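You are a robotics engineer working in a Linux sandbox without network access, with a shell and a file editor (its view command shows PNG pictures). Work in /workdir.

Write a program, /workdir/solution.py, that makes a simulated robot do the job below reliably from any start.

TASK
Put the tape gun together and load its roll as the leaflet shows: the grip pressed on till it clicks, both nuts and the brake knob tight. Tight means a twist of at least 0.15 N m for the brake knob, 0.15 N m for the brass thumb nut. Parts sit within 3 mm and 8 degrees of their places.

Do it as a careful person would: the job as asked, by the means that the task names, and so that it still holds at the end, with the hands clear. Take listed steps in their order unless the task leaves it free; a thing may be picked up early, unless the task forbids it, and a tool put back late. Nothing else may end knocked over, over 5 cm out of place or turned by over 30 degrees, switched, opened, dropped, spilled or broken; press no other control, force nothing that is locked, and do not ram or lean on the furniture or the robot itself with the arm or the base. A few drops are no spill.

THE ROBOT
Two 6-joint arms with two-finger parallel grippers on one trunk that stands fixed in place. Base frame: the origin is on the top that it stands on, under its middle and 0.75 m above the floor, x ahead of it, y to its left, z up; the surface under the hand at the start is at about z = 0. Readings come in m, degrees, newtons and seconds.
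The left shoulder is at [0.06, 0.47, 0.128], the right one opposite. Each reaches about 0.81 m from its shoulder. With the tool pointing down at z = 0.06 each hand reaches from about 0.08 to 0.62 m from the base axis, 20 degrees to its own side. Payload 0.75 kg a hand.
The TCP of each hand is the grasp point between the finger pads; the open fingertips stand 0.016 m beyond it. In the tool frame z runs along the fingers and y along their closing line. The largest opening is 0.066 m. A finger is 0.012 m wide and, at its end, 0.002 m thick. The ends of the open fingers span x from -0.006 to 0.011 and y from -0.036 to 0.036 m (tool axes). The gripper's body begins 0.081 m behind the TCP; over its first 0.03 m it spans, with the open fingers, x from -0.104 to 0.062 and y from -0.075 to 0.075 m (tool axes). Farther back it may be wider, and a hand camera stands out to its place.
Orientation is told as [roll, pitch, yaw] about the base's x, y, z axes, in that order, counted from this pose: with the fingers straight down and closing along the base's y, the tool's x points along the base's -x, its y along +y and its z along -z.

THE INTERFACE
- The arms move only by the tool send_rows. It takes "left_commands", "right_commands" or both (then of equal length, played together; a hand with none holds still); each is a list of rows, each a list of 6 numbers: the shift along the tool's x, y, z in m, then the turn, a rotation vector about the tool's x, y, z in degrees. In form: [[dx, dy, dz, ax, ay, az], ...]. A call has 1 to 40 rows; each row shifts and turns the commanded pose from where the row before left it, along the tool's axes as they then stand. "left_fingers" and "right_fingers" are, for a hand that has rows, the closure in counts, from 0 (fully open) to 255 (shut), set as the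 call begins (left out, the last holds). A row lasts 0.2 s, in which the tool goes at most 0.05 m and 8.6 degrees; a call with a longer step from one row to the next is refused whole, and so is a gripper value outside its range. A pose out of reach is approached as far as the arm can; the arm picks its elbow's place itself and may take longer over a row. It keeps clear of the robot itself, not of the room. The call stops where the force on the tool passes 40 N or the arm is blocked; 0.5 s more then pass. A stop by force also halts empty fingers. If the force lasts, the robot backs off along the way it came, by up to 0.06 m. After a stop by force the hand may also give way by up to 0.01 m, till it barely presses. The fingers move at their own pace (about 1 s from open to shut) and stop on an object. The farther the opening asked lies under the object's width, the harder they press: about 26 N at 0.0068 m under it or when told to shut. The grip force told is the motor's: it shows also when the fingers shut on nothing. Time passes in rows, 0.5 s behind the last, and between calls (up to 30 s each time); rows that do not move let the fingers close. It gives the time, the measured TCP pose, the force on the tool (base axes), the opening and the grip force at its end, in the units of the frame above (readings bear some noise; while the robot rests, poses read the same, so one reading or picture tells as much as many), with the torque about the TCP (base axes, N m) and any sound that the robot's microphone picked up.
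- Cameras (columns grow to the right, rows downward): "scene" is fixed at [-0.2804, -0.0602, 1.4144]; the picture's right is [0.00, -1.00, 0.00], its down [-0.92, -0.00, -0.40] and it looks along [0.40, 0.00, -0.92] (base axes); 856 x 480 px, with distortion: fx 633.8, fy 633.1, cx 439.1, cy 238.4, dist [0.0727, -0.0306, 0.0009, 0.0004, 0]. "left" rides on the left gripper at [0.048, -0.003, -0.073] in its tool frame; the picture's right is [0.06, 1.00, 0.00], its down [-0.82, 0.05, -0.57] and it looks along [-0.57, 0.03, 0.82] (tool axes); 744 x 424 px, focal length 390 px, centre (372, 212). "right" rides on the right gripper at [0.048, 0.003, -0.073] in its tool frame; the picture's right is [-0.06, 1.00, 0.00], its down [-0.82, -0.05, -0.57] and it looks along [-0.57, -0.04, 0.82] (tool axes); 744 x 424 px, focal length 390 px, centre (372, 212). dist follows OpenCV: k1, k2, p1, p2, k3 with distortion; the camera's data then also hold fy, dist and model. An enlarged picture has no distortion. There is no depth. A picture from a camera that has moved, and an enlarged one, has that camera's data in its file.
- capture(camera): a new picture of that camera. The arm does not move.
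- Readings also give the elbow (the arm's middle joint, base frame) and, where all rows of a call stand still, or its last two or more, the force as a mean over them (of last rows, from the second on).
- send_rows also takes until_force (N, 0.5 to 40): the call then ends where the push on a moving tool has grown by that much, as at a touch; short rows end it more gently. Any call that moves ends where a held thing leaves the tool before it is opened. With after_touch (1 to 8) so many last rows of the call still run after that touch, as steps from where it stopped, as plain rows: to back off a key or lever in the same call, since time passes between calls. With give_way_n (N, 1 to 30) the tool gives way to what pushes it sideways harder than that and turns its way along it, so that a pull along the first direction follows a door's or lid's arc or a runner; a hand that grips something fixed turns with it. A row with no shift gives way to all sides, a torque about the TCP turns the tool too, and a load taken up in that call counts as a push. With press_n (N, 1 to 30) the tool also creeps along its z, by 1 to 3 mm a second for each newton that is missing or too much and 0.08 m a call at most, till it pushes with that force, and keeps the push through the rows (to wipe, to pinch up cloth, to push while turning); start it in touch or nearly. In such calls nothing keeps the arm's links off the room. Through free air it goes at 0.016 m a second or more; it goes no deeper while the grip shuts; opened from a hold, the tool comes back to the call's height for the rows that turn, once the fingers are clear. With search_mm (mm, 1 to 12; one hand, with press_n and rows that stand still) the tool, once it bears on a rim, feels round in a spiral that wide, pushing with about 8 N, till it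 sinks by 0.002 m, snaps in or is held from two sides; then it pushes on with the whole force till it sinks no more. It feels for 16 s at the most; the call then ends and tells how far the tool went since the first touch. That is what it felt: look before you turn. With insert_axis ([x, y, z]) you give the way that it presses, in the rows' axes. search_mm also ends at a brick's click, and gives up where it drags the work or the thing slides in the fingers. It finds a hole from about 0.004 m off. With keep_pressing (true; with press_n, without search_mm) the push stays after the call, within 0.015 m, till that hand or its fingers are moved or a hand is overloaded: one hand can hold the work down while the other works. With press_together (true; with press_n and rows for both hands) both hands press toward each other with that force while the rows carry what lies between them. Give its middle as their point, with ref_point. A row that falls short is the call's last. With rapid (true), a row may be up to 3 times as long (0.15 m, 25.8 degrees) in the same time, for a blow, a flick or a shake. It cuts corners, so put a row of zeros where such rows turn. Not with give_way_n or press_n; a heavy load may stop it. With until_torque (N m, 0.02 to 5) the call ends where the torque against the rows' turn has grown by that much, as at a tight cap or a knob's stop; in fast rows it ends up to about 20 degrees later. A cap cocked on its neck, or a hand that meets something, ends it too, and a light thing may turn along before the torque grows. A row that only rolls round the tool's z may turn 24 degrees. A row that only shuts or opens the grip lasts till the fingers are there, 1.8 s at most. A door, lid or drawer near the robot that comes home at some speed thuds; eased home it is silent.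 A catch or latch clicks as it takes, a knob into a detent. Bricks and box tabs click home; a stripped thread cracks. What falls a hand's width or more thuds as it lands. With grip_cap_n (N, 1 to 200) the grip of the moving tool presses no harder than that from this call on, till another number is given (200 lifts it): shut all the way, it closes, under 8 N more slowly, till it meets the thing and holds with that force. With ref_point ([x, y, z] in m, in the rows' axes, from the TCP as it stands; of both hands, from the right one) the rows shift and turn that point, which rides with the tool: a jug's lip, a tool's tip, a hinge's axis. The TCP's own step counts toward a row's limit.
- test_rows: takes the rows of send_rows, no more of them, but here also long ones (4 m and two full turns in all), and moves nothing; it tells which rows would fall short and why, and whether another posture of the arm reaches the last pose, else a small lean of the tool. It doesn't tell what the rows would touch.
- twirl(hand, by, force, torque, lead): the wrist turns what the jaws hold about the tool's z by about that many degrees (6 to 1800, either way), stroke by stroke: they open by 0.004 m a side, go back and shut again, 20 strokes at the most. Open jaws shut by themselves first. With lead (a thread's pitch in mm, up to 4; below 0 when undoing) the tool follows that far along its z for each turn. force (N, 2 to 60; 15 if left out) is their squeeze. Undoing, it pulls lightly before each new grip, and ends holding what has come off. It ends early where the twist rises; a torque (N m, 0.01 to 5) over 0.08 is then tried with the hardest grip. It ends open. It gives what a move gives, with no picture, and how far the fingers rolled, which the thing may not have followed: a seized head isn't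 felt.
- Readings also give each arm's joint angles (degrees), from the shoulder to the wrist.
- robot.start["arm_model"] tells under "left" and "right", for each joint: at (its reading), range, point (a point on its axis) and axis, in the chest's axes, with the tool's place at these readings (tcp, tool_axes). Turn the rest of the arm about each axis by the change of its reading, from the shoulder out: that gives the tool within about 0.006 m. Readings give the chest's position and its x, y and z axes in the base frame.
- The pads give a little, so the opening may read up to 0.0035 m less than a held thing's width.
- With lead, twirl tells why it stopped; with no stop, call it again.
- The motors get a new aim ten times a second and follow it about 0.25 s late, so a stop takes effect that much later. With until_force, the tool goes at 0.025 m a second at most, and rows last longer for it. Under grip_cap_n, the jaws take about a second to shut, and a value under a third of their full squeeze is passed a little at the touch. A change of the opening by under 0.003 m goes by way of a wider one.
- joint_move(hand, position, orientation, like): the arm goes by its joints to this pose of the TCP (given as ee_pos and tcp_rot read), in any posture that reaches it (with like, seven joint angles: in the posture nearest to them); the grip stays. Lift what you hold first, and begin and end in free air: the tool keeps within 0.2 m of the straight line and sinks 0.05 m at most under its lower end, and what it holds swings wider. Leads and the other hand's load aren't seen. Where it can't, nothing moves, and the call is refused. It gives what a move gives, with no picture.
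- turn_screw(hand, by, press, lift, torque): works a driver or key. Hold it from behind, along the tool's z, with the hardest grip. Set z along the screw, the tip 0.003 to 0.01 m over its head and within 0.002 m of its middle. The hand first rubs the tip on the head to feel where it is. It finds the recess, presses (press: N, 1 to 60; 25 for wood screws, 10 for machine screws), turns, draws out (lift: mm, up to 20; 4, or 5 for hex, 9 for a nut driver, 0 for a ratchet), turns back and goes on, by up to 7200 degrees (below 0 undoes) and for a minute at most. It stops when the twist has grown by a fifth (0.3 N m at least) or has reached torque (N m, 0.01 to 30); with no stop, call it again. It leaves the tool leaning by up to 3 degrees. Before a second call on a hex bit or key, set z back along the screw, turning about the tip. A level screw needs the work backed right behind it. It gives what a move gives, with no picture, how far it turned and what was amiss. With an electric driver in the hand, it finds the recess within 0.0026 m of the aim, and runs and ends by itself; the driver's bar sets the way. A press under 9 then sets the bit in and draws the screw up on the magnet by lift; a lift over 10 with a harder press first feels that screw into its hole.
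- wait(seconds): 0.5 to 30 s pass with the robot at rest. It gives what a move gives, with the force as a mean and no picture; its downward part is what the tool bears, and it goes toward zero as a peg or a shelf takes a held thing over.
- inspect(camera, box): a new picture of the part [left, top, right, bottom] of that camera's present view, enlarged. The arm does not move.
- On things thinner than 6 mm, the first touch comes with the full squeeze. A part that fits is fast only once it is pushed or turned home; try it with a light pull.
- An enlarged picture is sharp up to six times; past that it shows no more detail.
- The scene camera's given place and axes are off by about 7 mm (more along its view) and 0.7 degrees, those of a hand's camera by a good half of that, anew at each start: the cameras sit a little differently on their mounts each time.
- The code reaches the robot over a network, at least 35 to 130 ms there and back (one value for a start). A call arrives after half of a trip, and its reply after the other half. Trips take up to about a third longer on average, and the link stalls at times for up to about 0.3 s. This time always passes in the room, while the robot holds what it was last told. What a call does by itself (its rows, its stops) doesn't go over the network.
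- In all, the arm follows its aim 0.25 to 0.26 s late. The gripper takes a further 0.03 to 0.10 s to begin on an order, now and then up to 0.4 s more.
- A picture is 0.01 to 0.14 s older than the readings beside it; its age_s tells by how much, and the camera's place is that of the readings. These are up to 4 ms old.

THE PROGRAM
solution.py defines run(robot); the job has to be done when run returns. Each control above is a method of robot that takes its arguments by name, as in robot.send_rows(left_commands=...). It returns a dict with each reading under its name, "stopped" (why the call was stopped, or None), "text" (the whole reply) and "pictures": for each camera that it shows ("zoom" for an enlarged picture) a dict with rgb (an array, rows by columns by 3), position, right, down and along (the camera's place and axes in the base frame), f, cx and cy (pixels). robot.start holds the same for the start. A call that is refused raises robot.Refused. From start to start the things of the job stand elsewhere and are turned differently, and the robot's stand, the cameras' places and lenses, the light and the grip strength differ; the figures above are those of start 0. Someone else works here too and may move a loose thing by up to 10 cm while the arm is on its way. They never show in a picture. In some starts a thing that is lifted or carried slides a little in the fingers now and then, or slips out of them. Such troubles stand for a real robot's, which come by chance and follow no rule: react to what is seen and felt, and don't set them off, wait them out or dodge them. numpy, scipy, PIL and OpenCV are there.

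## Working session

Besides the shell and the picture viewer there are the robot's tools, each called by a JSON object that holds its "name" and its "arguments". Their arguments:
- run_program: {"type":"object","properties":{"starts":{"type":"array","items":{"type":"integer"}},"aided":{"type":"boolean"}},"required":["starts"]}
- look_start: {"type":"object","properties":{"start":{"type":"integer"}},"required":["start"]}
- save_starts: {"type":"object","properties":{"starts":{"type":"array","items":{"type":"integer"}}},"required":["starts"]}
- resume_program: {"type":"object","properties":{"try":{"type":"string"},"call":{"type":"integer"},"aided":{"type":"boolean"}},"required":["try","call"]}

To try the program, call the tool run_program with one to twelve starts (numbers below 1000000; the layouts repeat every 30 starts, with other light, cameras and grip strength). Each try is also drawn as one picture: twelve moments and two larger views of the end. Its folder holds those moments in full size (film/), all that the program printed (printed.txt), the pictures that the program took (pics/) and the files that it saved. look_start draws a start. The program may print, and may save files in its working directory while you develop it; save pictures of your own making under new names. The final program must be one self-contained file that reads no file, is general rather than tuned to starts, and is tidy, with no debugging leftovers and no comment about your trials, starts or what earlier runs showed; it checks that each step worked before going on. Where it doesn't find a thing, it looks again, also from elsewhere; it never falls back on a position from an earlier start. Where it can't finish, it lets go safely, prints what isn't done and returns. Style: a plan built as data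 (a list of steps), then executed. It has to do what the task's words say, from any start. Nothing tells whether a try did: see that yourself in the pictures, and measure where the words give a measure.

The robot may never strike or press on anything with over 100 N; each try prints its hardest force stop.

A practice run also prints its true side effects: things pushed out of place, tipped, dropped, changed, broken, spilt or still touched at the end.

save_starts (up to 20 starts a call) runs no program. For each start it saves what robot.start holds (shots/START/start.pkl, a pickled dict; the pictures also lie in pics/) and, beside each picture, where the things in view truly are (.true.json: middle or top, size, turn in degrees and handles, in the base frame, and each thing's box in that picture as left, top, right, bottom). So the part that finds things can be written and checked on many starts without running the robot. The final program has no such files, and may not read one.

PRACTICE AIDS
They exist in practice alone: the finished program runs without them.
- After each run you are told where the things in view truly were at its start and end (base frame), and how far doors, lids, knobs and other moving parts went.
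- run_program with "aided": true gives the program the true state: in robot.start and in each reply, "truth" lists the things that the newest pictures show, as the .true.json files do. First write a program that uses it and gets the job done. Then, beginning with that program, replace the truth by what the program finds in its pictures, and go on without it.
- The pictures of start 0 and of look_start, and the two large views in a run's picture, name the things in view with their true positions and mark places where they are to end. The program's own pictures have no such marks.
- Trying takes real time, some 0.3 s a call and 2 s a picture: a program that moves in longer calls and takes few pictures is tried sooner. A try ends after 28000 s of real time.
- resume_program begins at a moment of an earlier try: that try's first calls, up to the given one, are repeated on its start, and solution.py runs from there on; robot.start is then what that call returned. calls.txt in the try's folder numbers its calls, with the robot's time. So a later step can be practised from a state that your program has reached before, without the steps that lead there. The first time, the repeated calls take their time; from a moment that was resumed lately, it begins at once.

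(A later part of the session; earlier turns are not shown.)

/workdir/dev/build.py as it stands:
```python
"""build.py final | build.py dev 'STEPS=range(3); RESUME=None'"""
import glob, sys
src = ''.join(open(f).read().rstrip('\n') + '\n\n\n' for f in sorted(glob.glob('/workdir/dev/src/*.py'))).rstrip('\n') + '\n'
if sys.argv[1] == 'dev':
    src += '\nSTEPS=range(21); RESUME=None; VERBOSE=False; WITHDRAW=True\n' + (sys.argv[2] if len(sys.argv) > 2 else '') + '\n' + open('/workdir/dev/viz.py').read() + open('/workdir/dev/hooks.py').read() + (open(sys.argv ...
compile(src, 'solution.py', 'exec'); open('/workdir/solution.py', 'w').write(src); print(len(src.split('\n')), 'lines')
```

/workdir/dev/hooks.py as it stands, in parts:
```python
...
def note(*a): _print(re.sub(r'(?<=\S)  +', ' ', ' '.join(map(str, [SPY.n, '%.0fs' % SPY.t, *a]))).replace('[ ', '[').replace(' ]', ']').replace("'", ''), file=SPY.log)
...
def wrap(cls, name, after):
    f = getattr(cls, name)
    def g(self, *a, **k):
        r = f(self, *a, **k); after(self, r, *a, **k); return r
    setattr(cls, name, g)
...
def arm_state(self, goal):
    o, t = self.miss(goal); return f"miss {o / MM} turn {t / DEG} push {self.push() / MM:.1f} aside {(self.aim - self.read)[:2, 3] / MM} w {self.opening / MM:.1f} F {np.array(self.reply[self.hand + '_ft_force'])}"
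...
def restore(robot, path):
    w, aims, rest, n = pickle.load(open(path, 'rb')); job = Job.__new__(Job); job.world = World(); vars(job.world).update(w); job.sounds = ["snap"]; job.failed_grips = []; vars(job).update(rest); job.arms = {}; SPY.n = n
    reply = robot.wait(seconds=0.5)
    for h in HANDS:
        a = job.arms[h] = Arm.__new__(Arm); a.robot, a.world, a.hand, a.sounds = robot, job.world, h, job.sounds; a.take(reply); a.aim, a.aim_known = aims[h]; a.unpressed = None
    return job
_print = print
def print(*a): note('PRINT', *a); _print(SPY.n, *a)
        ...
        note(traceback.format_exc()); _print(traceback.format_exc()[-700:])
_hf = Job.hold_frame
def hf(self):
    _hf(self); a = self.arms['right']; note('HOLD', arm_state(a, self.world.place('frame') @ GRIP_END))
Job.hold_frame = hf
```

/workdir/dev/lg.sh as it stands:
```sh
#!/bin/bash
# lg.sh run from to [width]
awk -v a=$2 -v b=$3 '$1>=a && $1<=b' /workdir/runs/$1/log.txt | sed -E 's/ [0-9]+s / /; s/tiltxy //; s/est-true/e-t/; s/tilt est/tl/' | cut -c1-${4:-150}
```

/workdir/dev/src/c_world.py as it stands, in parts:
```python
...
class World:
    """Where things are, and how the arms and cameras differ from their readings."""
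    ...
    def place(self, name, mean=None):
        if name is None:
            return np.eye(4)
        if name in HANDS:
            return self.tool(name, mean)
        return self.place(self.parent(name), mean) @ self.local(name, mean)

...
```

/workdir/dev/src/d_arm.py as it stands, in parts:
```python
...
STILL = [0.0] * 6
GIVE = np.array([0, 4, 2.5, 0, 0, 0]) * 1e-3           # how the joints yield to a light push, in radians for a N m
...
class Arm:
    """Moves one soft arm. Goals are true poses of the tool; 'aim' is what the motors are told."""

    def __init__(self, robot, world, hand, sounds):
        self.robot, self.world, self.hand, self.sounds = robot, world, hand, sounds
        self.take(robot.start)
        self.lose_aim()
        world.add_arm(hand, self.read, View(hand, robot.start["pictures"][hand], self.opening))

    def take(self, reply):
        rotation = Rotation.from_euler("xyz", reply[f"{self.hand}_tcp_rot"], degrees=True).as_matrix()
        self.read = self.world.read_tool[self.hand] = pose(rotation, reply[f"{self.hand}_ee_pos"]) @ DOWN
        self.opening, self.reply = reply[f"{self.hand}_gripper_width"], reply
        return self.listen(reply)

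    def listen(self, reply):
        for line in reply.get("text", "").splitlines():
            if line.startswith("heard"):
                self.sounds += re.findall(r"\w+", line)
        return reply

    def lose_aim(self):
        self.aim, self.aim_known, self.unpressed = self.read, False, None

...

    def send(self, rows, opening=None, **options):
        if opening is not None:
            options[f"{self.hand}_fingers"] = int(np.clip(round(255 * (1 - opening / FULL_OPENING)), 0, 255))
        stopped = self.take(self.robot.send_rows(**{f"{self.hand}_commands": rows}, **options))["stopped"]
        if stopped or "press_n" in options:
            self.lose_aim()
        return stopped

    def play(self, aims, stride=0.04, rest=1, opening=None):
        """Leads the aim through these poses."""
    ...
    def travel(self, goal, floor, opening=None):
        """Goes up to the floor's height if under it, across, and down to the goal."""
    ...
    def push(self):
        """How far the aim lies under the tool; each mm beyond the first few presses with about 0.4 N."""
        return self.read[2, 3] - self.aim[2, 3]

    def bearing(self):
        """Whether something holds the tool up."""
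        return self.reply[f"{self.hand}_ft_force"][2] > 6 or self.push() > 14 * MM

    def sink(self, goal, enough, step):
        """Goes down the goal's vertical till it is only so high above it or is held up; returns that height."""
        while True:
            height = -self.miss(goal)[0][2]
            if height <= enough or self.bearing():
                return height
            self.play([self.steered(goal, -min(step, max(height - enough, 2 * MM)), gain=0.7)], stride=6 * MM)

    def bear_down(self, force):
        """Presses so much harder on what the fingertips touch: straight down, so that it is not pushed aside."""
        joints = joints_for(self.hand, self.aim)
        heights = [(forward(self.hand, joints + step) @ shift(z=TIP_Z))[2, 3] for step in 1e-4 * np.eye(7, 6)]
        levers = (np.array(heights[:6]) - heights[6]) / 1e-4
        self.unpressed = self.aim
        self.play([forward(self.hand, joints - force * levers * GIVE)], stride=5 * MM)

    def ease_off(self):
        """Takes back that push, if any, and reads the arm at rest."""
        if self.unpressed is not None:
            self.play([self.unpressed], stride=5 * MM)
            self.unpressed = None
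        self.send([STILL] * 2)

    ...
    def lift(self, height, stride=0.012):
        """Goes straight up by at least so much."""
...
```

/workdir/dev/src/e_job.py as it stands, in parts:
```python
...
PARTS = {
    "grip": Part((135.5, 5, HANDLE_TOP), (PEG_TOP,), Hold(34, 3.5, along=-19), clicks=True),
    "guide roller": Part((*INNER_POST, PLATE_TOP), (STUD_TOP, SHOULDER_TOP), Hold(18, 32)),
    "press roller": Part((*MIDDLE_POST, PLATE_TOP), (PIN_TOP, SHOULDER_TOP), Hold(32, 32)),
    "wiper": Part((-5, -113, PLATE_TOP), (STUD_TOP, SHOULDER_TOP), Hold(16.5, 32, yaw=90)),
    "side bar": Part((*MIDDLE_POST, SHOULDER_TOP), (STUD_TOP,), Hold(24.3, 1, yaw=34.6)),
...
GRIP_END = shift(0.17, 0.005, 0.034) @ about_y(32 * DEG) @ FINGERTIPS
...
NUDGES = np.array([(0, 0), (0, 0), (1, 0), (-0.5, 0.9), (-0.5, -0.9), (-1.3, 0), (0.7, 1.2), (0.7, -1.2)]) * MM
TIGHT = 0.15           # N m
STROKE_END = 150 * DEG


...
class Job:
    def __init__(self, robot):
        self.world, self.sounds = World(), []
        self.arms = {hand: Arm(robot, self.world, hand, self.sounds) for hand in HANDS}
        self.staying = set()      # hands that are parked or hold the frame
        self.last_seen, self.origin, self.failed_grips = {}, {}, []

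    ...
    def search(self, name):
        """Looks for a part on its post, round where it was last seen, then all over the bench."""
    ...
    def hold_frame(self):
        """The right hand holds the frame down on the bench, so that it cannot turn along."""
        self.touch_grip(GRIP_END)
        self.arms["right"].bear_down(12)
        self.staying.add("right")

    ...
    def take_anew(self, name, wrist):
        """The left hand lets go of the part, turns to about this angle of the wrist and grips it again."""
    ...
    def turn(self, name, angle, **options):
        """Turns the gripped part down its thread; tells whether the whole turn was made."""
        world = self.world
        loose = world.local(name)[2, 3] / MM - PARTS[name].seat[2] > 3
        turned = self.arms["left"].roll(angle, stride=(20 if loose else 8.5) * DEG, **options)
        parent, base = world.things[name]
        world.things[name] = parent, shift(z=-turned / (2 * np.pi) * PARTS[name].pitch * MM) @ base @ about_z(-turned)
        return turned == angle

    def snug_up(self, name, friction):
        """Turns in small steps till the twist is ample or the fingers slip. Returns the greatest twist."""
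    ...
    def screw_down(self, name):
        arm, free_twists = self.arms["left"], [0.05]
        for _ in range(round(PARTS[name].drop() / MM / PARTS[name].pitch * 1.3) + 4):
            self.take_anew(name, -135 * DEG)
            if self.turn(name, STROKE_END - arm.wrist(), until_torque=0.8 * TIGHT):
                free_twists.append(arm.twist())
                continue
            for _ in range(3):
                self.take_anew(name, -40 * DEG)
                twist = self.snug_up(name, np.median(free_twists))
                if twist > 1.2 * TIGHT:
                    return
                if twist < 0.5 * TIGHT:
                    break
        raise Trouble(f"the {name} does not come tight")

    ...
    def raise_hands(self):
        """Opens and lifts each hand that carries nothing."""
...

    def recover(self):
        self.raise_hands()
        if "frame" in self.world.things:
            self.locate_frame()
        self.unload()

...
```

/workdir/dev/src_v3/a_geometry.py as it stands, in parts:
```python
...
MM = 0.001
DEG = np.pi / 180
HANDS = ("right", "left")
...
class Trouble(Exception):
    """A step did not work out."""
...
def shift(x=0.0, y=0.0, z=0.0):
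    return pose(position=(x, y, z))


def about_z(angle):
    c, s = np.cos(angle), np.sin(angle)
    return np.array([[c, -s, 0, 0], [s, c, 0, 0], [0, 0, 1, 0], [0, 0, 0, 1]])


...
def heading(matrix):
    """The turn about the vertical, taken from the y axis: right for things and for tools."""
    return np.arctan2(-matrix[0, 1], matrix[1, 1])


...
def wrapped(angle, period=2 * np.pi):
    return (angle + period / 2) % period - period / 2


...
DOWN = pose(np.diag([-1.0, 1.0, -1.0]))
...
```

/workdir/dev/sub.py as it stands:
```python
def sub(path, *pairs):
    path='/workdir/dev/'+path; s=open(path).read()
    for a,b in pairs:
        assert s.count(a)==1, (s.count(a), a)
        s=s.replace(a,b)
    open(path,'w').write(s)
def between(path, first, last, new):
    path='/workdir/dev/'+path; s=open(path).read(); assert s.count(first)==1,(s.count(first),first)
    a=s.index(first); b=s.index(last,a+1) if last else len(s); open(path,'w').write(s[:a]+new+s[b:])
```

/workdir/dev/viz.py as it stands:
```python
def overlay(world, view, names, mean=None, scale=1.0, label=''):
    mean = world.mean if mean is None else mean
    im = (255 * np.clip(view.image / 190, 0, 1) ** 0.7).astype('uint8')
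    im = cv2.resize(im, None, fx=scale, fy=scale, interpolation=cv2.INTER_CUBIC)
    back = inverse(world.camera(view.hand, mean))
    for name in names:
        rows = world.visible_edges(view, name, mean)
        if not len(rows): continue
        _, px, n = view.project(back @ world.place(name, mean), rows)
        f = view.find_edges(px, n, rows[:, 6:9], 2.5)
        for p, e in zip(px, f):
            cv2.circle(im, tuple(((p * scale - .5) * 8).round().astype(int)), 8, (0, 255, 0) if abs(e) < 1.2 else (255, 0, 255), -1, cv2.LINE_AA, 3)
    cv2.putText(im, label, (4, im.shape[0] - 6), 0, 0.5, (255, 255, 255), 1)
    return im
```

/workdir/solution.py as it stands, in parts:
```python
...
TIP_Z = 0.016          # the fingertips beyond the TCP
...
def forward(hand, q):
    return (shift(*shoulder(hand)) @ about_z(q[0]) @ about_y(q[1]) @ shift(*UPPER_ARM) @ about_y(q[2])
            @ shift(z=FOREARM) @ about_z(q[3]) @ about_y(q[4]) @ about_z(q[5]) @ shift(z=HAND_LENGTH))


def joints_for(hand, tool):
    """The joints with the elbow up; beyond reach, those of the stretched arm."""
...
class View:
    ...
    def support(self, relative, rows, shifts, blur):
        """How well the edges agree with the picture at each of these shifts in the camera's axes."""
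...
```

```bash
cd /workdir; grep -n "STEP 1[01]" runs/025_start47/log.txt; dev/lg.sh 025_start47 335 372 190 | grep -v "  track\|^[0-9]* *frame in"; echo ...; dev/lg.sh 025_start47 462 495 190
```

```text
377:385 554s STEP 10 tighten the first nut
478:482 734s STEP 11 start the second nut
336 sink miss [-0.9 -0. -10.6] turn [0.1 0.3 0.2] push -9.2 aside [-0.2 2.5] w 24.1 F [-0.7 -4.8 -1.2]
338 sink miss [-0.7 -1.1 -0.4] turn [-0.2 0.4 0.2] push -5.5 aside [-1.1 0.9] w 24.1 F [0.3 0.5 1.]
338 LOWERED side bar height 0.4
340 fingers 34.1 -> 34.2 0.1
341 lift 28 z 98.0 push -22.6
342 fingers 66.0 -> 66.0 0.0
343 track right fits 2 frame 0.96/56, grip 0.99/86, press roller 0.96/30, wiper 1.00/29, side bar 0.93/82
343 side bar in frame [39.3 -109.6 57.1] [0.1 -0.] yaw 0.1 e-t [-1.5 2.9 0.1] tl 0.1 true 0 yaw -86.0
343 STEP 9 start the first nut
344 travel right [194.8 -219.4 73.] yaw -15 floor 101 miss [-0.3 1.2 1.9]
345 discover right first nut True 0.97/70 [192.3 -222.7 9.1] e-t [-1.7 2.3 1.1] tl 0.0 true 0 yaw -93.0
346 approach miss [-0.3 -1.2 -0.6] turn [-0.1 -0. 0.1] push -1.4 aside [-0.6 -0.] w 66.0 F [0.4 -0.4 1.7]
347 track right fits 1 first nut 0.99/71, right 0.81/64
347 first nut in None [192.3 -222.8 9.2] [-0.1 0.1] yaw -15.0 e-t [-1.7 2.2 1.2] tl 0.1 true 0 yaw -93.0
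348 fingers 36.0 -> 36.0 0.0
349 approach miss [0.1 -0.8 -1.5] turn [0.1 -0.1 0.3] push -1.5 aside [-0. -0.2] w 36.0 F [0.8 0.6 2.]
351 sink miss [0.4 -0.1 -4.9] turn [0.1 -0.3 -0.1] push -1.5 aside [0.4 -0.7] w 36.0 F [0.3 0.2 1.3]
352 track right fits 1 first nut 0.86/62
352 first nut in None [192.4 -222.8 9.1] [-0.1 0.1] yaw -15.0 e-t [-1.6 2.2 1.1] tl 0.2 true 0 yaw -93.0
357 settle miss [-0. 0.5 0.6] turn [0.3 -0.4 -0.1] push -8.0 aside [1.4 2.6] w 36.0 F [-0.6 -0.9 -0.7]
358 fingers 0.0 -> 22.3 32.4
359 lift 25 z 62.4 push -12.5
360 track right fits 12 first nut 0.73/41
360 first nut in right [0.6 -0.1 18.4] [-1.5 -0.3] yaw -0.1 e-t [-2. 2.4 2.3] tl 2.4 true 1 yaw -92.0
361 lift 38 z 110.6 push -13.6
362 travel right [226.1 8.5 123.] yaw -11 floor 102 miss [-1.6 3. 9.3]
363 track right fits 12 first nut 0.77/43
363 first nut in right [0.5 -0.1 18.3] [-0.5 -0.1] yaw -0.1 e-t [-1.4 2.3 1.3] tl 1.6 true 2 yaw -88.0
363 track right fits 2 frame 0.99/54, grip 1.00/22, side bar 0.69/26
363 side bar in frame [39.3 -109.5 56.9] [0.2 -0.2] yaw 0.1 e-t [-1.2 2.3 -0.1] tl 0.3 true 0 yaw -86.0
364 approach miss [0.2 -2.5 -0.6] turn [-0.1 0.3 0.1] push -8.7 aside [-1.4 0.5] w 22.3 F [0.4 1.7 0.9]
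365 track right fits 12 first nut 0.79/44
365 first nut in right [0.5 -0.1 18.3] [-0.1 0.] yaw -0.1 e-t [-1.9 2.4 0.9] tl 0.7 true 1 yaw -88.0
365 track right fits 2 frame 1.00/49, grip 1.00/23, side bar 0.58/20
365 side bar in frame [39.4 -109.5 56.8] [0.4 -0.5] yaw 0.2 e-t [-1.2 2.1 -0.2] tl 0.6 true 0 yaw -86.0
366 approach miss [2.3 -1.2 -1.4] turn [0.2 -0.1 0.3] push -7.3 aside [0.8 -0.7] w 22.3 F [-0.2 1. 1.7]
372 settle miss [0.1 -0.4 1.3] turn [-0. -0.1 -0.1] push -14.3 aside [0.2 1.2] w 22.3 F [0.5 3. 0.1]
...
462 roll -29 of -29 wrist -40 twist 0.00 F [0.6 -0.8 -1.8] w 37.2
468 settle miss [-0.3 0.6 -2.] turn [0.4 0.2 -0.1] push 6.3 aside [-0.2 1.2] w 37.2 F [0. -1.5 0.8]
469 fingers 0.0 -> 22.3 32.9
470 roll 3 of 3 wrist -37 twist 0.18 F [-0.5 1.6 3.4] w 22.3
471 roll 3 of 3 wrist -34 twist 0.23 F [-0.7 1.3 3.9] w 22.3
472 roll 3 of 3 wrist -31 twist 0.25 F [-0.6 -0.1 4.] w 22.3
472 SNUG first nut net 0.23 friction 0.03
474 fingers 34.3 -> 34.2 0.0
475 lift 40 z 133.4 push -13.4
476 fingers 66.0 -> 66.0 0.1
479 fingers 22.4 -> 22.3 0.0
480 lift 40 z 106.4 push 0.8
481 fingers 66.0 -> 66.0 0.0
482 track left fits 2 frame 1.00/71, grip 1.00/91, ~side bar 0.63/12, first nut 0.94/67
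482 frame in None [298.5 91.4 0.] [-0. 0.] yaw -88.2 e-t [-3.1 2.5 0.] tl 0.0 true 0 yaw -89.0
482 first nut in frame [75. -72. 63.2] [-0.2 -0.3] yaw 37.7 e-t [-2.1 2.3 0.3] tl 0.4 true 0 yaw -109.0
482 STEP 11 start the second nut
484 travel left [220. 360. 240.] yaw -0 floor 121 miss [1.2 -0.4 1.5]
485 travel right [196. -168.7 72.7] yaw -15 floor 57 miss [-2.2 -5.5 -8.2]
486 discover right second nut True 0.97/70 [194.6 -172.4 8.9] e-t [-1.4 2.6 0.9] tl 0.1 true 0 yaw -93.0
487 approach miss [-1.3 -3.9 -7.4] turn [-1. 0.6 -0.] push 15.6 aside [-3.5 -9.4] w 66.0 F [0.2 0.2 1.8]
488 track right fits 1 second nut 0.97/70, right 0.94/74
488 second nut in None [194.6 -172.4 9.1] [-0. 0.1] yaw -15.0 e-t [-1.4 2.6 1.1] tl 0.1 true 0 yaw -93.0
489 fingers 36.0 -> 36.0 0.0
490 approach miss [0.1 -2.4 -1.] turn [-0.1 0.1 -0.2] push 15.5 aside [-2.9 -10.9] w 36.0 F [-0.1 0.8 2.1]
490 sink miss [-0.4 -2.3 -15.9] turn [-0.1 0.3 -0.] push 15.5 aside [-2.9 -10.9] w 36.0 F [-0.1 0.8 2.1]
491 track right fits 1 second nut 0.97/70
491 second nut in None [194.6 -172.4 9.2] [-0. 0.2] yaw -15.0 e-t [-1.4 2.6 1.2] tl 0.2 true 0 yaw -93.0
491 settle miss [-0.4 -2.4 -15.8] turn [-0.1 0.3 -0.] push 15.5 aside [-2.9 -10.9] w 36.0 F [-0.1 0.8 2.1]
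491 PRINT start the second nut: the second nut was missed by the fingers
494 fingers 48.0 -> 47.9 0.0
495 lift 40 z 106.8 push 1.8
```

```bash
cd /workdir; dev/lg.sh 025_start47 385 412 200 | grep -v "  track\|^[0-9]* *frame in"; echo ...; grep -n "  !" runs/025_start47/log.txt | cut -c1-260; sed -n '389,396p;473,486p' runs/025_start47/calls.txt | cut -c1-300; ls runs/025_start47
```

```text
385 track right fits 2 frame 1.00/21, grip 1.00/69, ~guide roller 1.00/11, side bar 0.94/30, first nut 0.90/65
385 first nut in frame [74.5 -72.1 69.4] [-0.3 -0.2] yaw 5.0 e-t [-1.6 3.1 0.4] tl 0.4 true 0 yaw -155.0
385 STEP 10 tighten the first nut
386 travel right [311.2 -91.4 86.1] yaw -86 floor 108 miss [0.8 1.8 2.4]
387 track right fits 2 ~frame 1.00/9, grip 1.00/62
387 first nut in frame [74.5 -72.1 69.4] [-0.3 -0.2] yaw 5.0 e-t [-2.7 3. 0.4] tl 0.4 true 0 yaw -155.0
388 fingers 10.0 -> 10.4 0.0
389 approach miss [-2.6 0.6 -2.2] turn [0.5 -0.1 0.5] push -2.0 aside [-1.6 2.6] w 10.4 F [1.2 -0.2 1.2]
394 sink miss [0.9 -1.5 -2.3] turn [-0.6 0.4 -0.1] push 1.2 aside [1.5 0.1] w 10.4 F [-1.9 -1.1 7.1]
395 HOLD miss [0.5 -2. -1.9] turn [-0.9 0.2 -0.] push 13.2 aside [-2.5 -4.5] w 10.4 F [-0.4 -2.5 17.7]
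396 travel left [225.3 9. 133.9] yaw -20 floor 120 miss [2.1 -3. 6.]
397 track left fits 2 frame 1.00/49, grip 0.89/81, side bar 0.73/19, first nut 0.94/67
397 first nut in frame [75. -71.9 68.9] [-0.5 -0.4] yaw 5.0 e-t [-1.4 2.5 -0.1] tl 0.7 true 0 yaw -155.0
398 fingers 37.0 -> 36.7 0.0
399 approach miss [0.7 2.4 -3.3] turn [0.5 -0. -0.1] push -2.7 aside [2.7 -0.3] w 36.7 F [0.3 0.1 1.5]
402 sink miss [-0.4 -0.1 -3.2] turn [-0.1 -0.2 -0.] push -3.6 aside [1.8 -0.8] w 36.7 F [0. -0.1 2.1]
403 fingers 37.0 -> 36.7 0.0
404 track left fits 2 frame 1.00/38, grip 0.95/61, ~side bar 0.56/14, first nut 0.88/63
404 first nut in frame [75. -72. 69.1] [-0.6 -0.2] yaw 5.0 e-t [-1.5 2.8 0.2] tl 0.7 true 0 yaw -155.0
405 roll -87 of -87 wrist -135 twist 0.00 F [0.5 -1.7 1.7] w 36.7
406 settle miss [-0.7 -0.1 -1.3] turn [-0.2 -0.1 -0.1] push -4.3 aside [1.1 -1.3] w 36.7 F [0. -0.4 1.3]
407 fingers 0.0 -> 22.3 32.7
408 roll 285 of 285 wrist 150 twist 0.02 F [0. -0.6 3.7] w 22.3
409 fingers 37.0 -> 37.2 0.2
410 track left fits 2 frame 0.96/33, guide roller 1.00/32, ~press roller 0.65/11, wiper 0.95/21, side bar 0.90/85, first nut 0.88/63
410 first nut in frame [74.9 -71.8 68.3] [-0. -0.5] yaw 79.9 e-t [-1.4 3.8 0.3] tl 0.5 true 0 yaw -80.0
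411 roll -285 of -285 wrist -135 twist -0.01 F [-1.2 2.2 -1.2] w 37.2
411 settle miss [-0.3 0.5 0.3] turn [-0.7 -0.3 0.] push -6.7 aside [1.3 -1.7] w 37.2 F [-1.2 2.2 -1.2]
412 fingers 0.0 -> 22.8 32.4
...
389 560.7 s send_rows
390 561.7 s send_rows
391 562.7 s send_rows
392 563.7 s send_rows
393 564.7 s send_rows
394 565.7 s send_rows
395 567.1 s send_rows
396 570.7 s send_rows
473 723.1 s send_rows
474 724.1 s send_rows
475 726.1 s send_rows
476 727.3 s send_rows
477 728.7 s send_rows
478 729.7 s send_rows
479 730.6 s send_rows
480 732.6 s send_rows
481 734.0 s send_rows
482 734.1 s capture
483 738.1 s send_rows
484 738.9 s joint_move
485 742.3 s send_rows
486 742.4 s capture
calls.txt
film
film.png
log.txt
ov
pics
printed.txt
rec.pkl
solution.py
state_0.pkl
state_1.pkl
state_10.pkl
state_11.pkl
state_2.pkl
state_3.pkl
state_4.pkl
state_5.pkl
state_6.pkl
state_7.pkl
state_8.pkl
state_9.pkl
```

```bash
cd /workdir; for s in 42 43 44 45 46 47 48 49 50 51 52 53; do echo "== $s"; grep "HOLD\|SNUG" runs/025_start$s/log.txt | cut -c1-170; done; grep -h "lift 40" runs/025_start47/log.txt | head -3
```

```text
== 42
398 593s HOLD miss [-0.6 -1.4 -0.5] turn [-0.5 -0.1 0.5] push 17.9 aside [-4.6 -3.6] w 9.9 F [-1.6 -3.3 18.3]
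473 748s SNUG first nut net 0.14 friction 0.04
482 759s SNUG first nut net 0.16 friction 0.04
488 766s SNUG first nut net 0.23 friction 0.04
== 43
372 538s HOLD miss [-0.1 -0.9 -0.5] turn [-0.7 0.1 0.3] push 15.4 aside [-5.7 -2.9] w 10.2 F [-3. -5.8 23.3]
446 687s SNUG first nut net 0.15 friction 0.03
454 698s SNUG first nut net 0.18 friction 0.03
463 712s SNUG first nut net 0.20 friction 0.03
== 44
388 548s HOLD miss [-0.8 -1.6 -1.] turn [-0.7 0.3 0.2] push 15.3 aside [-3. -4.8] w 10.5 F [-0.5 -1.1 18.8]
466 702s SNUG first nut net 0.12 friction 0.05
480 721s SNUG first nut net 0.11 friction 0.05
492 741s SNUG first nut net 0.26 friction 0.05
== 45
384 556s HOLD miss [-1.1 -0.4 -2.1] turn [-0.8 0.1 0.5] push 10.9 aside [-5.9 -0.5] w 9.5 F [0.6 -2.9 22.]
468 726s SNUG first nut net 0.23 friction 0.03
== 46
407 597s HOLD miss [-0.4 -1.5 -0.4] turn [-0.6 0.1 0.5] push 15.2 aside [-5.2 -5.6] w 10.4 F [0.2 -1. 19.8]
480 740s SNUG first nut net 0.11 friction 0.04
496 765s SNUG first nut net 0.23 friction 0.04
== 47
395 567s HOLD miss [0.5 -2. -1.9] turn [-0.9 0.2 -0.] push 13.2 aside [-2.5 -4.5] w 10.4 F [-0.4 -2.5 17.7]
472 722s SNUG first nut net 0.23 friction 0.03
== 48
423 600s HOLD miss [-2.4 -1.1 -1.5] turn [-0.8 0.3 0.6] push 14.6 aside [-3.7 -4.8] w 10.4 F [1.2 0. 16.]
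501 753s SNUG first nut net 0.17 friction 0.05
513 774s SNUG first nut net 0.09 friction 0.05
519 783s SNUG first nut net 0.13 friction 0.05
541 816s SNUG first nut net 0.18 friction 0.05
554 832s SNUG first nut net 0.11 friction 0.05
569 855s SNUG first nut net 0.14 friction 0.05
591 890s SNUG first nut net 0.21 friction 0.05
== 49
387 581s HOLD miss [-0.7 -1.5 -2.2] turn [-0.7 0.1 0.4] push 15.9 aside [-4.8 -4.1] w 10.3 F [-1.8 -2.9 21.6]
461 730s SNUG first nut net 0.10 friction 0.03
477 754s SNUG first nut net 0.14 friction 0.03
487 765s SNUG first nut net 0.22 friction 0.03
== 50
365 492s HOLD miss [-0.2 -1.3 -0.8] turn [-0.6 -0. 0.2] push 12.8 aside [-3.6 -4.9] w 10.1 F [-2.6 -3.1 18.3]
441 640s SNUG first nut net 0.22 friction 0.04
== 51
425 596s HOLD miss [-0.4 -1.8 -0.9] turn [-0.9 0. 0.5] push 18.9 aside [-3. -3.6] w 9.6 F [-2.5 -3.9 19.7]
509 763s SNUG first nut net 0.15 friction 0.04
520 781s SNUG first nut net 0.20 friction 0.04
== 52
444 632s HOLD miss [-0.6 -0.5 -1.2] turn [-0.8 0.1 0.4] push 17.0 aside [-2.1 -4.6] w 9.5 F [-0.5 -3.8 22.3]
514 770s SNUG first nut net 0.18 friction 0.03
520 776s SNUG first nut net 0.23 friction 0.03
== 53
399 596s HOLD miss [-0.3 -1. -1.] turn [-0.7 -0.1 0.1] push 14.3 aside [-3.8 -3.7] w 10.2 F [-0.9 -5. 17.6]
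474 746s SNUG first nut net 0.12 friction 0.03
488 767s SNUG first nut net 0.15 friction 0.03
502 789s SNUG first nut net 0.21 friction 0.03
227 333s lift 40 z 86.1 push -22.0
475 726s lift 40 z 133.4 push -13.4
480 733s lift 40 z 106.4 push 0.8
```

```bash
cd /workdir; cat > dev/x/stop.py <<'E'
def custom(job):
    R, L = job.arms['right'], job.arms['left']; robot = R.robot
    def show(tag, r): _print(tag, 'F', r['right_ft_force'], 'pos', r['right_ee_pos'], '|', r.get('stopped'))
    def press():
        R.travel(shift(0.2, -0.1, 0.06) @ DOWN, 0.06, 0.01)
        R.sink(shift(0.2, -0.1, 0.0) @ DOWN, 0, 4 * MM); show('touch', R.reply)
        R.bear_down(12); show('pressed', R.reply)
    L.travel(shift(0.22, 0.3, 0.24) @ DOWN, 0.1)
    press()
    L.play([shift(z=-0.01) @ L.aim]); show('left plain', L.reply)
    L.aim_known = False; L.travel(shift(0.22, 0.3, 0.24) @ DOWN, 0.1); show('left joint_move', L.reply)
    show('wait', robot.wait(seconds=1))
    R.play([R.aim]); show('right still', R.reply)
    R.lose_aim(); press()
    L.send([[0, 0, 0, 0, 0, 20]] * 4, until_torque=0.02); show('left torque', L.reply)
    L.send([[0, 0.02, 0, 0, 0, 0]] * 4, until_force=0.5); show('left force', L.reply)
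    show('wait', robot.wait(seconds=1))
    R.play([R.aim]); show('right still', R.reply)
    R.lose_aim(); press()
    L.send([STILL] * 3, press_n=2); show('left press', L.reply)
    show('wait', robot.wait(seconds=1))
    R.lift(0.05)
E
python3 dev/build.py dev '' dev/x/stop.py; grep -h " ! " runs/025_start47/log.txt | cut -c1-300
```

```text
1772 lines
67 127s ! send_rows None [heard: snap]
458 700s ! send_rows stopped in row 16 (left hand): the torque grew by the amount asked; the commanded pose is now the measured one []
```

{"name": "run_program", "arguments": {"starts": [42], "aided": true}}

```text
start 42: the program ran to its end; ended at 70 s after 56 calls; force stops 0; side effects: none; picture: runs/026_start42/film.png
truly, at the start (base frame, m): tape gun frame middle [0.252, -0.004, 0.048], turned -78.0 degrees; green brake washer middle [0.328, 0.201, 0.018], turned -95.0 degrees; orange roll hub middle [0.205, 0.222, 0.035], turned -95.0 degrees; brown tape roll middle [0.327, 0.326, 0.032], turned -95.0 degrees; white retaining disc middle [0.211, 0.352, 0.013], turned -95.0 degrees; brake spring middle [0.2, -0.34, 0.014], turned -90.0 degrees; black press roller middle [0.373, -0.19, 0.034], turned -90.0 degrees; white guide roller middle [0.373, -0.245, 0.034], turned -90.0 degrees; yellow tape wiper middle [0.365, -0.334, 0.034], turned -90.0 degrees; blue side bar middle [0.299, -0.21, 0.019], turned -90.0 degrees; brake knob middle [0.198, -0.287, 0.016], turned -90.0 degrees; brass thumb nut middle [0.2, -0.18, 0.015], turned -90.0 degrees; brass thumb nut middle [0.2, -0.23, 0.015], turned -90.0 degrees; red grip shell middle [0.259, -0.317, 0.016], turned -90.0 degrees; roller board middle [0.285, -0.265, 0.011], turned -90.0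 degrees; gashed adapter box lid middle [0.586, 0.049, 0.048], turned to -0.0 degrees (shut 0.0, open 170.0)
truly, at the end (base frame, m): tape gun frame middle [0.252, -0.004, 0.048], turned -78.0 degrees; green brake washer middle [0.328, 0.201, 0.018], turned -95.0 degrees; orange roll hub middle [0.205, 0.222, 0.035], turned -95.0 degrees; brown tape roll middle [0.327, 0.326, 0.032], turned -95.0 degrees; white retaining disc middle [0.211, 0.352, 0.013], turned -95.0 degrees; brake spring middle [0.2, -0.34, 0.014], turned -90.0 degrees; black press roller middle [0.373, -0.19, 0.034], turned -90.0 degrees; white guide roller middle [0.373, -0.245, 0.034], turned -90.0 degrees; yellow tape wiper middle [0.365, -0.334, 0.034], turned -90.0 degrees; blue side bar middle [0.299, -0.21, 0.019], turned -90.0 degrees; brake knob middle [0.198, -0.287, 0.016], turned -90.0 degrees; brass thumb nut middle [0.2, -0.18, 0.015], turned -90.0 degrees; brass thumb nut middle [0.2, -0.23, 0.015], turned -90.0 degrees; red grip shell middle [0.259, -0.317, 0.016], turned -90.0 degrees; roller board middle [0.285, -0.265, 0.011], turned -90.0 degrees; reel board middle [0.27, 0.281, 0.012], turned -95.0 degrees
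truly, parts that move: gashed adapter box lid turns from 0 (shut) to 170 (open) degrees: -0 at the start, -0 to -0 on the way, -0 at the end
touch F [1.5, -1.1, 13.3] pos [0.2004, -0.0995, 0.0173] | None
pressed F [1.4, -1.0, 18.7] pos [0.2004, -0.0994, 0.0172] | None
left plain F [1.0, -1.3, 18.5] pos [0.2004, -0.0995, 0.0172] | None
left joint_move F [0.7, -1.0, 18.3] pos [0.2004, -0.0995, 0.0172] | None
wait F [1.5, -1.3, 19.7] pos [0.2004, -0.0995, 0.0172] | None
right still F [0.4, -1.4, 18.5] pos [0.2004, -0.0996, 0.0172] | None
touch F [0.1, -0.8, 15.2] pos [0.2001, -0.1001, 0.0173] | None
pressed F [-1.5, -3.0, 25.5] pos [0.2002, -0.1001, 0.0173] | None
left torque F [-1.2, -1.0, 27.2] pos [0.2002, -0.1001, 0.0173] | None
left force F [0.0, -0.1, 2.6] pos [0.2002, -0.1001, 0.0174] | stopped in row 1 (left hand): the force on the tool changed by as much as was asked; the commanded pose now lies on the row's line, as far along as the tool got
wait F [0.9, 0.2, 0.1] pos [0.2002, -0.1001, 0.0174] | None
right still F [-0.5, 0.2, 0.6] pos [0.2002, -0.1001, 0.0174] | None
touch F [-1.0, -0.8, 14.1] pos [0.1999, -0.099, 0.0175] | None
pressed F [-0.5, 0.2, 19.6] pos [0.1999, -0.0991, 0.0174] | None
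left press F [-0.8, 1.0, 18.1] pos [0.1999, -0.0991, 0.0174] | None
wait F [0.1, 0.2, 17.1] pos [0.1999, -0.0991, 0.0174] | None
```

```bash
cd /workdir; python3 - <<'E'
exec(open('dev/sub.py').read())
sub('src/d_arm.py',
('''    def __init__(self, robot, world, hand, sounds):
        self.robot, self.world, self.hand, self.sounds = robot, world, hand, sounds
''','''    def __init__(self, robot, world, hand, arms, sounds):
        self.robot, self.world, self.hand, self.arms, self.sounds = robot, world, hand, arms, sounds
'''),
('''        self.opening, self.reply = reply[f"{self.hand}_gripper_width"], reply
        return self.listen(reply)
''','''        self.opening, self.reply = reply[f"{self.hand}_gripper_width"], reply
'''),
('''    def send(self, rows, opening=None, **options):
''','''    def send(self, rows, opening=None, **options):
        """Plays rows and returns why they were stopped, if so; a stop leaves both arms aiming at where they are."""
'''),
('''        stopped = self.take(self.robot.send_rows(**{f"{self.hand}_commands": rows}, **options))["stopped"]
        if stopped or "press_n" in options:
            self.lose_aim()
        return stopped
''','''        reply = self.listen(self.robot.send_rows(**{f"{self.hand}_commands": rows}, **options))
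        for arm in self.arms.values() if reply["stopped"] else [self]:
            arm.take(reply)
            if reply["stopped"] or "press_n" in options:
                arm.lose_aim()
        return reply["stopped"]
'''),
('''        """Presses so much harder on what the fingertips touch: straight down, so that it is not pushed aside."""
''','''        """Presses so hard on what the fingertips touch: straight down, so that it is not pushed aside."""
        force -= self.reply[f"{self.hand}_ft_force"][2]
'''),
('''        self.unpressed = self.aim
        self.play([forward''','''        self.unpressed = self.aim
        self.play([forward'''),
)
sub('src/e_job.py',
('''        self.world, self.sounds = World(), []
        self.arms = {hand: Arm(robot, self.world, hand, self.sounds) for hand in HANDS}
''','''        self.world, self.arms, self.sounds = World(), {}, []
        for hand in HANDS:
            self.arms[hand] = Arm(robot, self.world, hand, self.arms, self.sounds)
'''),
('''TIGHT = 0.15           # N m
''','''TIGHT = 0.15           # N m
HOLD_DOWN = 19         # N
'''),
('self.arms["right"].bear_down(12)','self.arms["right"].bear_down(HOLD_DOWN)'),
('''        world.things[name] = parent, shift(z=-turned / (2 * np.pi) * PARTS[name].pitch * MM) @ base @ about_z(-turned)
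''','''        world.things[name] = parent, shift(z=-turned / (2 * np.pi) * PARTS[name].pitch * MM) @ base @ about_z(-turned)
        if turned != angle:
            self.arms["right"].bear_down(HOLD_DOWN)
'''),
('''        arm, free_twists = self.arms["left"], [0.05]
''','''        arm, free_twists, yaw = self.arms["left"], [0.05], heading(self.world.place("frame"))
'''),
('''            self.take_anew(name, -135 * DEG)
''','''            self.take_anew(name, -135 * DEG)
            if abs(wrapped(heading(self.world.place("frame")) - yaw)) > 8 * DEG:
                raise Trouble("the frame turns along")
'''),
('''    def recover(self):
        self.raise_hands()
''','''    def recover(self):
        self.raise_hands()
        for arm in self.arms.values():
            arm.aim_known = False
'''))
sub('hooks.py', ("a.robot, a.world, a.hand, a.sounds = robot, job.world, h, job.sounds;", "a.robot, a.world, a.hand, a.sounds, a.arms = robot, job.world, h, job.sounds, job.arms;"),
("_hf = Job.hold_frame\ndef hf(self):\n    _hf(self); a = self.arms['right']; note('HOLD', arm_state(a, self.world.place('frame') @ GRIP_END))\nJob.hold_frame = hf", "wrap(Arm, 'bear_down', lambda self, r, f: note('HOLD', arm_state(self, self.world.place('frame') @ GRIP_END)))"))
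E
grep -n "\.take(" dev/src/*.py; python3 dev/build.py dev 'STEPS=range(10,13); RESUME="/workdir/runs/017_start24/state_10.pkl"; WITHDRAW=False'
```

```text
dev/src/d_arm.py:14:        self.take(robot.start)
dev/src/d_arm.py:47:            arm.take(reply)
dev/src/d_arm.py:92:            self.take(self.robot.joint_move(hand=self.hand, position=end[:3, 3].tolist(), orientation=angles.tolist(),
1758 lines
```

{"name": "resume_program", "arguments": {"try": "017_start24", "call": 437, "aided": true}}

```text
start 24: the program ran to its end; ended at 1068 s after 248 calls; force stops 0; side effects: none; picture: runs/027_start24/film.png
truly, at the start (base frame, m): tape gun frame middle [0.297, 0.02, 0.048], turned -100.0 degrees; green brake washer middle [0.325, 0.208, 0.018], turned -93.0 degrees; orange roll hub middle [0.201, 0.224, 0.035], turned -93.0 degrees; brown tape roll middle [0.318, 0.334, 0.032], turned -93.0 degrees; white retaining disc middle [0.201, 0.354, 0.013], turned -93.0 degrees; brake spring middle [0.2, -0.336, 0.014], turned -91.0 degrees; black press roller middle [0.375, -0.189, 0.034], turned -91.0 degrees; white guide roller middle [0.374, -0.244, 0.034], turned -91.0 degrees; yellow tape wiper middle [0.365, -0.333, 0.034], turned -91.0 degrees; blue side bar middle [0.301, -0.208, 0.019], turned -91.0 degrees; brake knob middle [0.199, -0.283, 0.016], turned -91.0 degrees; brass thumb nut middle [0.203, -0.176, 0.015], turned -91.0 degrees; brass thumb nut middle [0.202, -0.226, 0.015], turned -91.0 degrees; red grip shell middle [0.259, -0.314, 0.016], turned -91.0 degrees; roller board middle [0.286, -0.262, 0.011], turned -91.0 degrees; gashed adapter box lid middle [0.586, 0.049, 0.048], turned to -0.0 degrees (shut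 0.0, open 170.0)
truly, at the end (base frame, m): tape gun frame middle [0.302, 0.025, 0.048], turned -98.0 degrees; green brake washer middle [0.325, 0.208, 0.018], turned -93.0 degrees; orange roll hub middle [0.201, 0.224, 0.035], turned -93.0 degrees; brown tape roll middle [0.318, 0.334, 0.032], turned -93.0 degrees; white retaining disc middle [0.201, 0.354, 0.013], turned -93.0 degrees; brake spring middle [0.198, -0.336, 0.014], turned -91.0 degrees; black press roller middle [0.252, 0.069, 0.03], turned -26.0 degrees; white guide roller middle [0.285, 0.029, 0.03], turned -16.0 degrees; yellow tape wiper middle [0.258, 0.125, 0.03], turned -98.0 degrees; blue side bar middle [0.263, 0.073, 0.06], turned -98.0 degrees; brake knob middle [0.197, -0.283, 0.016], turned -91.0 degrees; brass thumb nut middle [0.241, 0.117, 0.069], turned -107.0 degrees; brass thumb nut middle [0.285, 0.029, 0.069], turned -102.0 degrees; red grip shell middle [0.352, -0.042, 0.024], turned -99.0 degrees; roller board middle [0.285, -0.263, 0.011], turned -91.0 degrees; reel board middle [0.264, 0.286, 0.012], turned -93.0 degrees
truly, parts that move: gashed adapter box lid turns from 0 (shut) to 170 (open) degrees: -0 at the start, -0 to -0 on the way, -0 at the end; free end of the packing tape roll turns from -10 (shut) to 178 (open) degrees: 0 at the start, 0 to 0 on the way, 0 at the end; small flat box lid turns from 0 (shut) to 170 (open) degrees: -0 at the start, -0 to -0 on the way, -0 at the end; flat adapter box lid turns from 0 (shut) to 170 (open) degrees: -0 at the start, -0 to -0 on the way, -0 at the end
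685 done, t 1068 first nut twist 0.21 second nut twist 0.31
```

```bash
cd /workdir; grep "HOLD\|SNUG\| ! \|STEP\|roll 3 of\|frame in None" runs/027_start24/log.txt | sed -E 's/tiltxy //; s/est-true.*true 0//' | cut -c1-140 | awk '/frame in None/{n++; if(n%3) next} {print}'
```

```text
438 641s STEP 10 tighten the first nut
449 655s HOLD miss [-1.4 -1.4 -0.8] turn [-0.8 0.3 0.2] push 16.1 aside [-4.9 -4.8] w 10.0 F [-2.6 -5.7 22.3]
458 665s frame in None [365.5 91.8 -0.] [0. -0.] yaw -98.2  yaw -99.0
476 700s frame in None [366.8 92.8 -0.] [0. -0.] yaw -98.3  yaw -99.0
496 752s frame in None [367.4 92.7 -0.] [0. -0.] yaw -98.3  yaw -99.0
506 778s ! send_rows stopped in row 14 (left hand): the torque grew by the amount asked; the commanded pose is now the measured one []
508 781s HOLD miss [1.1 -0.3 -1.3] turn [-1.4 0.3 1.] push 14.4 aside [-4.2 -4.3] w 10.0 F [2.8 0.2 8.3]
518 796s roll 3 of 3 wrist -37 twist 0.15 F [-0.3 1.7 0.] w 22.8
519 798s roll 3 of 3 wrist -34 twist 0.14 F [0.1 2.6 -0.5] w 22.8
520 799s roll 3 of 3 wrist -31 twist 0.21 F [-0.3 1.5 0.6] w 22.8
521 800s roll 3 of 3 wrist -28 twist 0.26 F [0. 0.8 0.2] w 22.8
522 801s roll 3 of 3 wrist -25 twist 0.20 F [-1.7 3.1 0.5] w 22.8
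523 802s roll 3 of 3 wrist -22 twist 0.22 F [0.4 -2.1 2.3] w 22.8
524 804s roll 3 of 3 wrist -19 twist 0.17 F [-1. 1.3 0.8] w 22.8
524 804s SNUG first nut net 0.21 friction 0.05
534 815s frame in None [368.5 92.3 0.] [0. -0.] yaw -99.2  yaw -100.0
534 815s STEP 11 start the second nut
604 916s frame in None [368.9 92.7 0.] [0. -0.] yaw -99.4  yaw -100.0
604 916s STEP 12 tighten the second nut
616 939s HOLD miss [-0. -1.3 -1.] turn [-1.1 0.3 0.5] push 16.3 aside [-2.6 -5.5] w 10.4 F [-3.5 -3.3 22.9]
626 950s frame in None [367.8 93.5 0.] [0. -0.] yaw -99.0  yaw -99.0
644 985s frame in None [369.8 94.1 0.] [0. -0.] yaw -99.0  yaw -99.0
659 1026s frame in None [370.3 94.6 0.] [0. -0.] yaw -99.0  yaw -99.0
662 1039s ! send_rows stopped in row 33 (left hand): the torque grew by the amount asked; the commanded pose is now the measured one []
664 1042s HOLD miss [1.3 -0.9 -1.2] turn [-1.3 0.2 1.7] push 15.4 aside [-4.4 -4.7] w 10.4 F [1.2 0.8 10.7]
671 1051s roll 3 of 3 wrist -37 twist 0.17 F [2.2 -2.8 0.1] w 22.6
672 1052s roll 3 of 3 wrist -34 twist 0.17 F [1.7 -2.4 0.4] w 22.6
673 1054s roll 3 of 3 wrist -31 twist 0.19 F [2.5 -2.5 0.2] w 22.6
674 1055s roll 3 of 3 wrist -28 twist 0.25 F [2.7 -1.4 0.4] w 22.6
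675 1056s roll 3 of 3 wrist -25 twist 0.34 F [2.2 -2.2 0.1] w 22.6
675 1056s SNUG second nut net 0.31 friction 0.03
```

```bash
cd /workdir; cat > /tmp/nut.py <<'E'
import glob,re
for run in sorted(glob.glob('runs/025_*')+glob.glob('runs/020_*')+glob.glob('runs/027_*')):
    fy=None; eng={}; last={}; snug={}; fin={}
    for l in open(run+'/log.txt'):
        m=re.search(r' frame in None .*yaw (\S+)$',l)
        if m and 'est-true' in l: fy=float(m[1])
        m=re.search(r' (first nut|second nut|knob) in (right|left|frame) .*est-true.*yaw (\S+)$',l)
        if m and fy is not None:
            rel=(float(m[3])-fy+180)%360-180
            if m[2]!='frame': last[m[1]]=rel
            elif m[1] in snug and m[1] not in fin or m[1] in fin and fin[m[1]][1]!=len(snug[m[1]]): fin[m[1]]=rel,len(snug[m[1]])
        m=re.search(r'SNUG (.*) net (\S+)',l)
        if m: snug.setdefault(m[1],[]).append(m[2])
    print(run[5:],*[f'{n}: {last.get(n,999):.0f}->{fin[n][0]:.0f} d {(fin[n][0]-last.get(n,0)+180)%360-180:.0f} {max(snug[n])}' for n in fin],sep=' | ')
E
python3 /tmp/nut.py
```

```text
020_start30 | first nut: 14->-4 d -18 0.23 | second nut: 15->-3 d -18 0.20
020_start31 | first nut: 0->-24 d -24 0.22 | second nut: 0->-18 d -18 0.21
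020_start32 | first nut: 14->-12 d -26 0.26 | second nut: 30->5 d -25 0.21
020_start33 | first nut: -2->-24 d -22 0.21 | second nut: -2->-21 d -19 0.20 | knob: -59->-60 d -1 0.29
020_start34 | first nut: 12->-7 d -19 0.25 | second nut: 15->-8 d -23 0.25 | knob: 0->0 d 0 0.34
020_start35
020_start36 | first nut: -3->-30 d -27 0.27
020_start37
020_start38
020_start39 | first nut: 17->-3 d -20 0.24
020_start40 | first nut: 0->-27 d -27 0.27 | second nut: 16->-5 d -21 0.29
020_start41 | first nut: 1->-17 d -18 0.21 | second nut: 16->-4 d -20 0.19
025_start42 | first nut: 0->-20 d -20 0.23
025_start43
025_start44 | first nut: -1->-22 d -21 0.26
025_start45 | first nut: -3->-24 d -21 0.23
025_start46 | first nut: -1->-21 d -20 0.23
025_start47 | first nut: -2->-20 d -18 0.23
025_start48
025_start49 | first nut: 12->-9 d -21 0.22
025_start50 | first nut: 19->-3 d -22 0.22
025_start51 | first nut: 2->-18 d -20 0.20
025_start52 | first nut: 3->-17 d -20 0.23
025_start53 | first nut: 0->-21 d -21 0.21
027_start24 | first nut: 999->-4 d -4 0.21 | second nut: 15->-9 d -24 0.31
```

```bash
cd /workdir; python3 - <<'E'
exec(open('dev/sub.py').read())
between('src/d_arm.py','    def bear_down(self, force):','    def ease_off(self):','''    def bear_down(self, force):
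        """Presses so hard on what the fingertips touch: straight down, so that it is not pushed aside."""
        joints = joints_for(self.hand, self.aim)
        heights = [(forward(self.hand, joints + step) @ shift(z=TIP_Z))[2, 3] for step in 1e-4 * np.eye(7, 6)]
        levers = (np.array(heights[:6]) - heights[6]) / 1e-4
        self.unpressed = self.aim
        for _ in range(2):
            joints = joints - max(0, force - self.support()) * levers * GIVE
            self.play([forward(self.hand, joints)], stride=5 * MM)

''')
sub('src/d_arm.py',
('''    def bearing(self):
        """Whether something holds the tool up."""
        return self.reply[f"{self.hand}_ft_force"][2] > 6 or self.push() > 14 * MM
''','''    def support(self):
        """The force with which something holds the tool up."""
        return self.reply[f"{self.hand}_ft_force"][2]

    def bearing(self):
        return self.support() > 6 or self.push() > 14 * MM
'''))
sub('src/e_job.py', ('HOLD_DOWN = 19 ', 'HOLD_DOWN = 18 '))
E
python3 dev/build.py dev; python3 - <<'E'
import importlib.util,sys
s=importlib.util.spec_from_file_location('sol','/workdir/solution.py'); m=importlib.util.module_from_spec(s); s.loader.exec_module(m); print('ok')
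E
```

```text
1762 lines
ok
```

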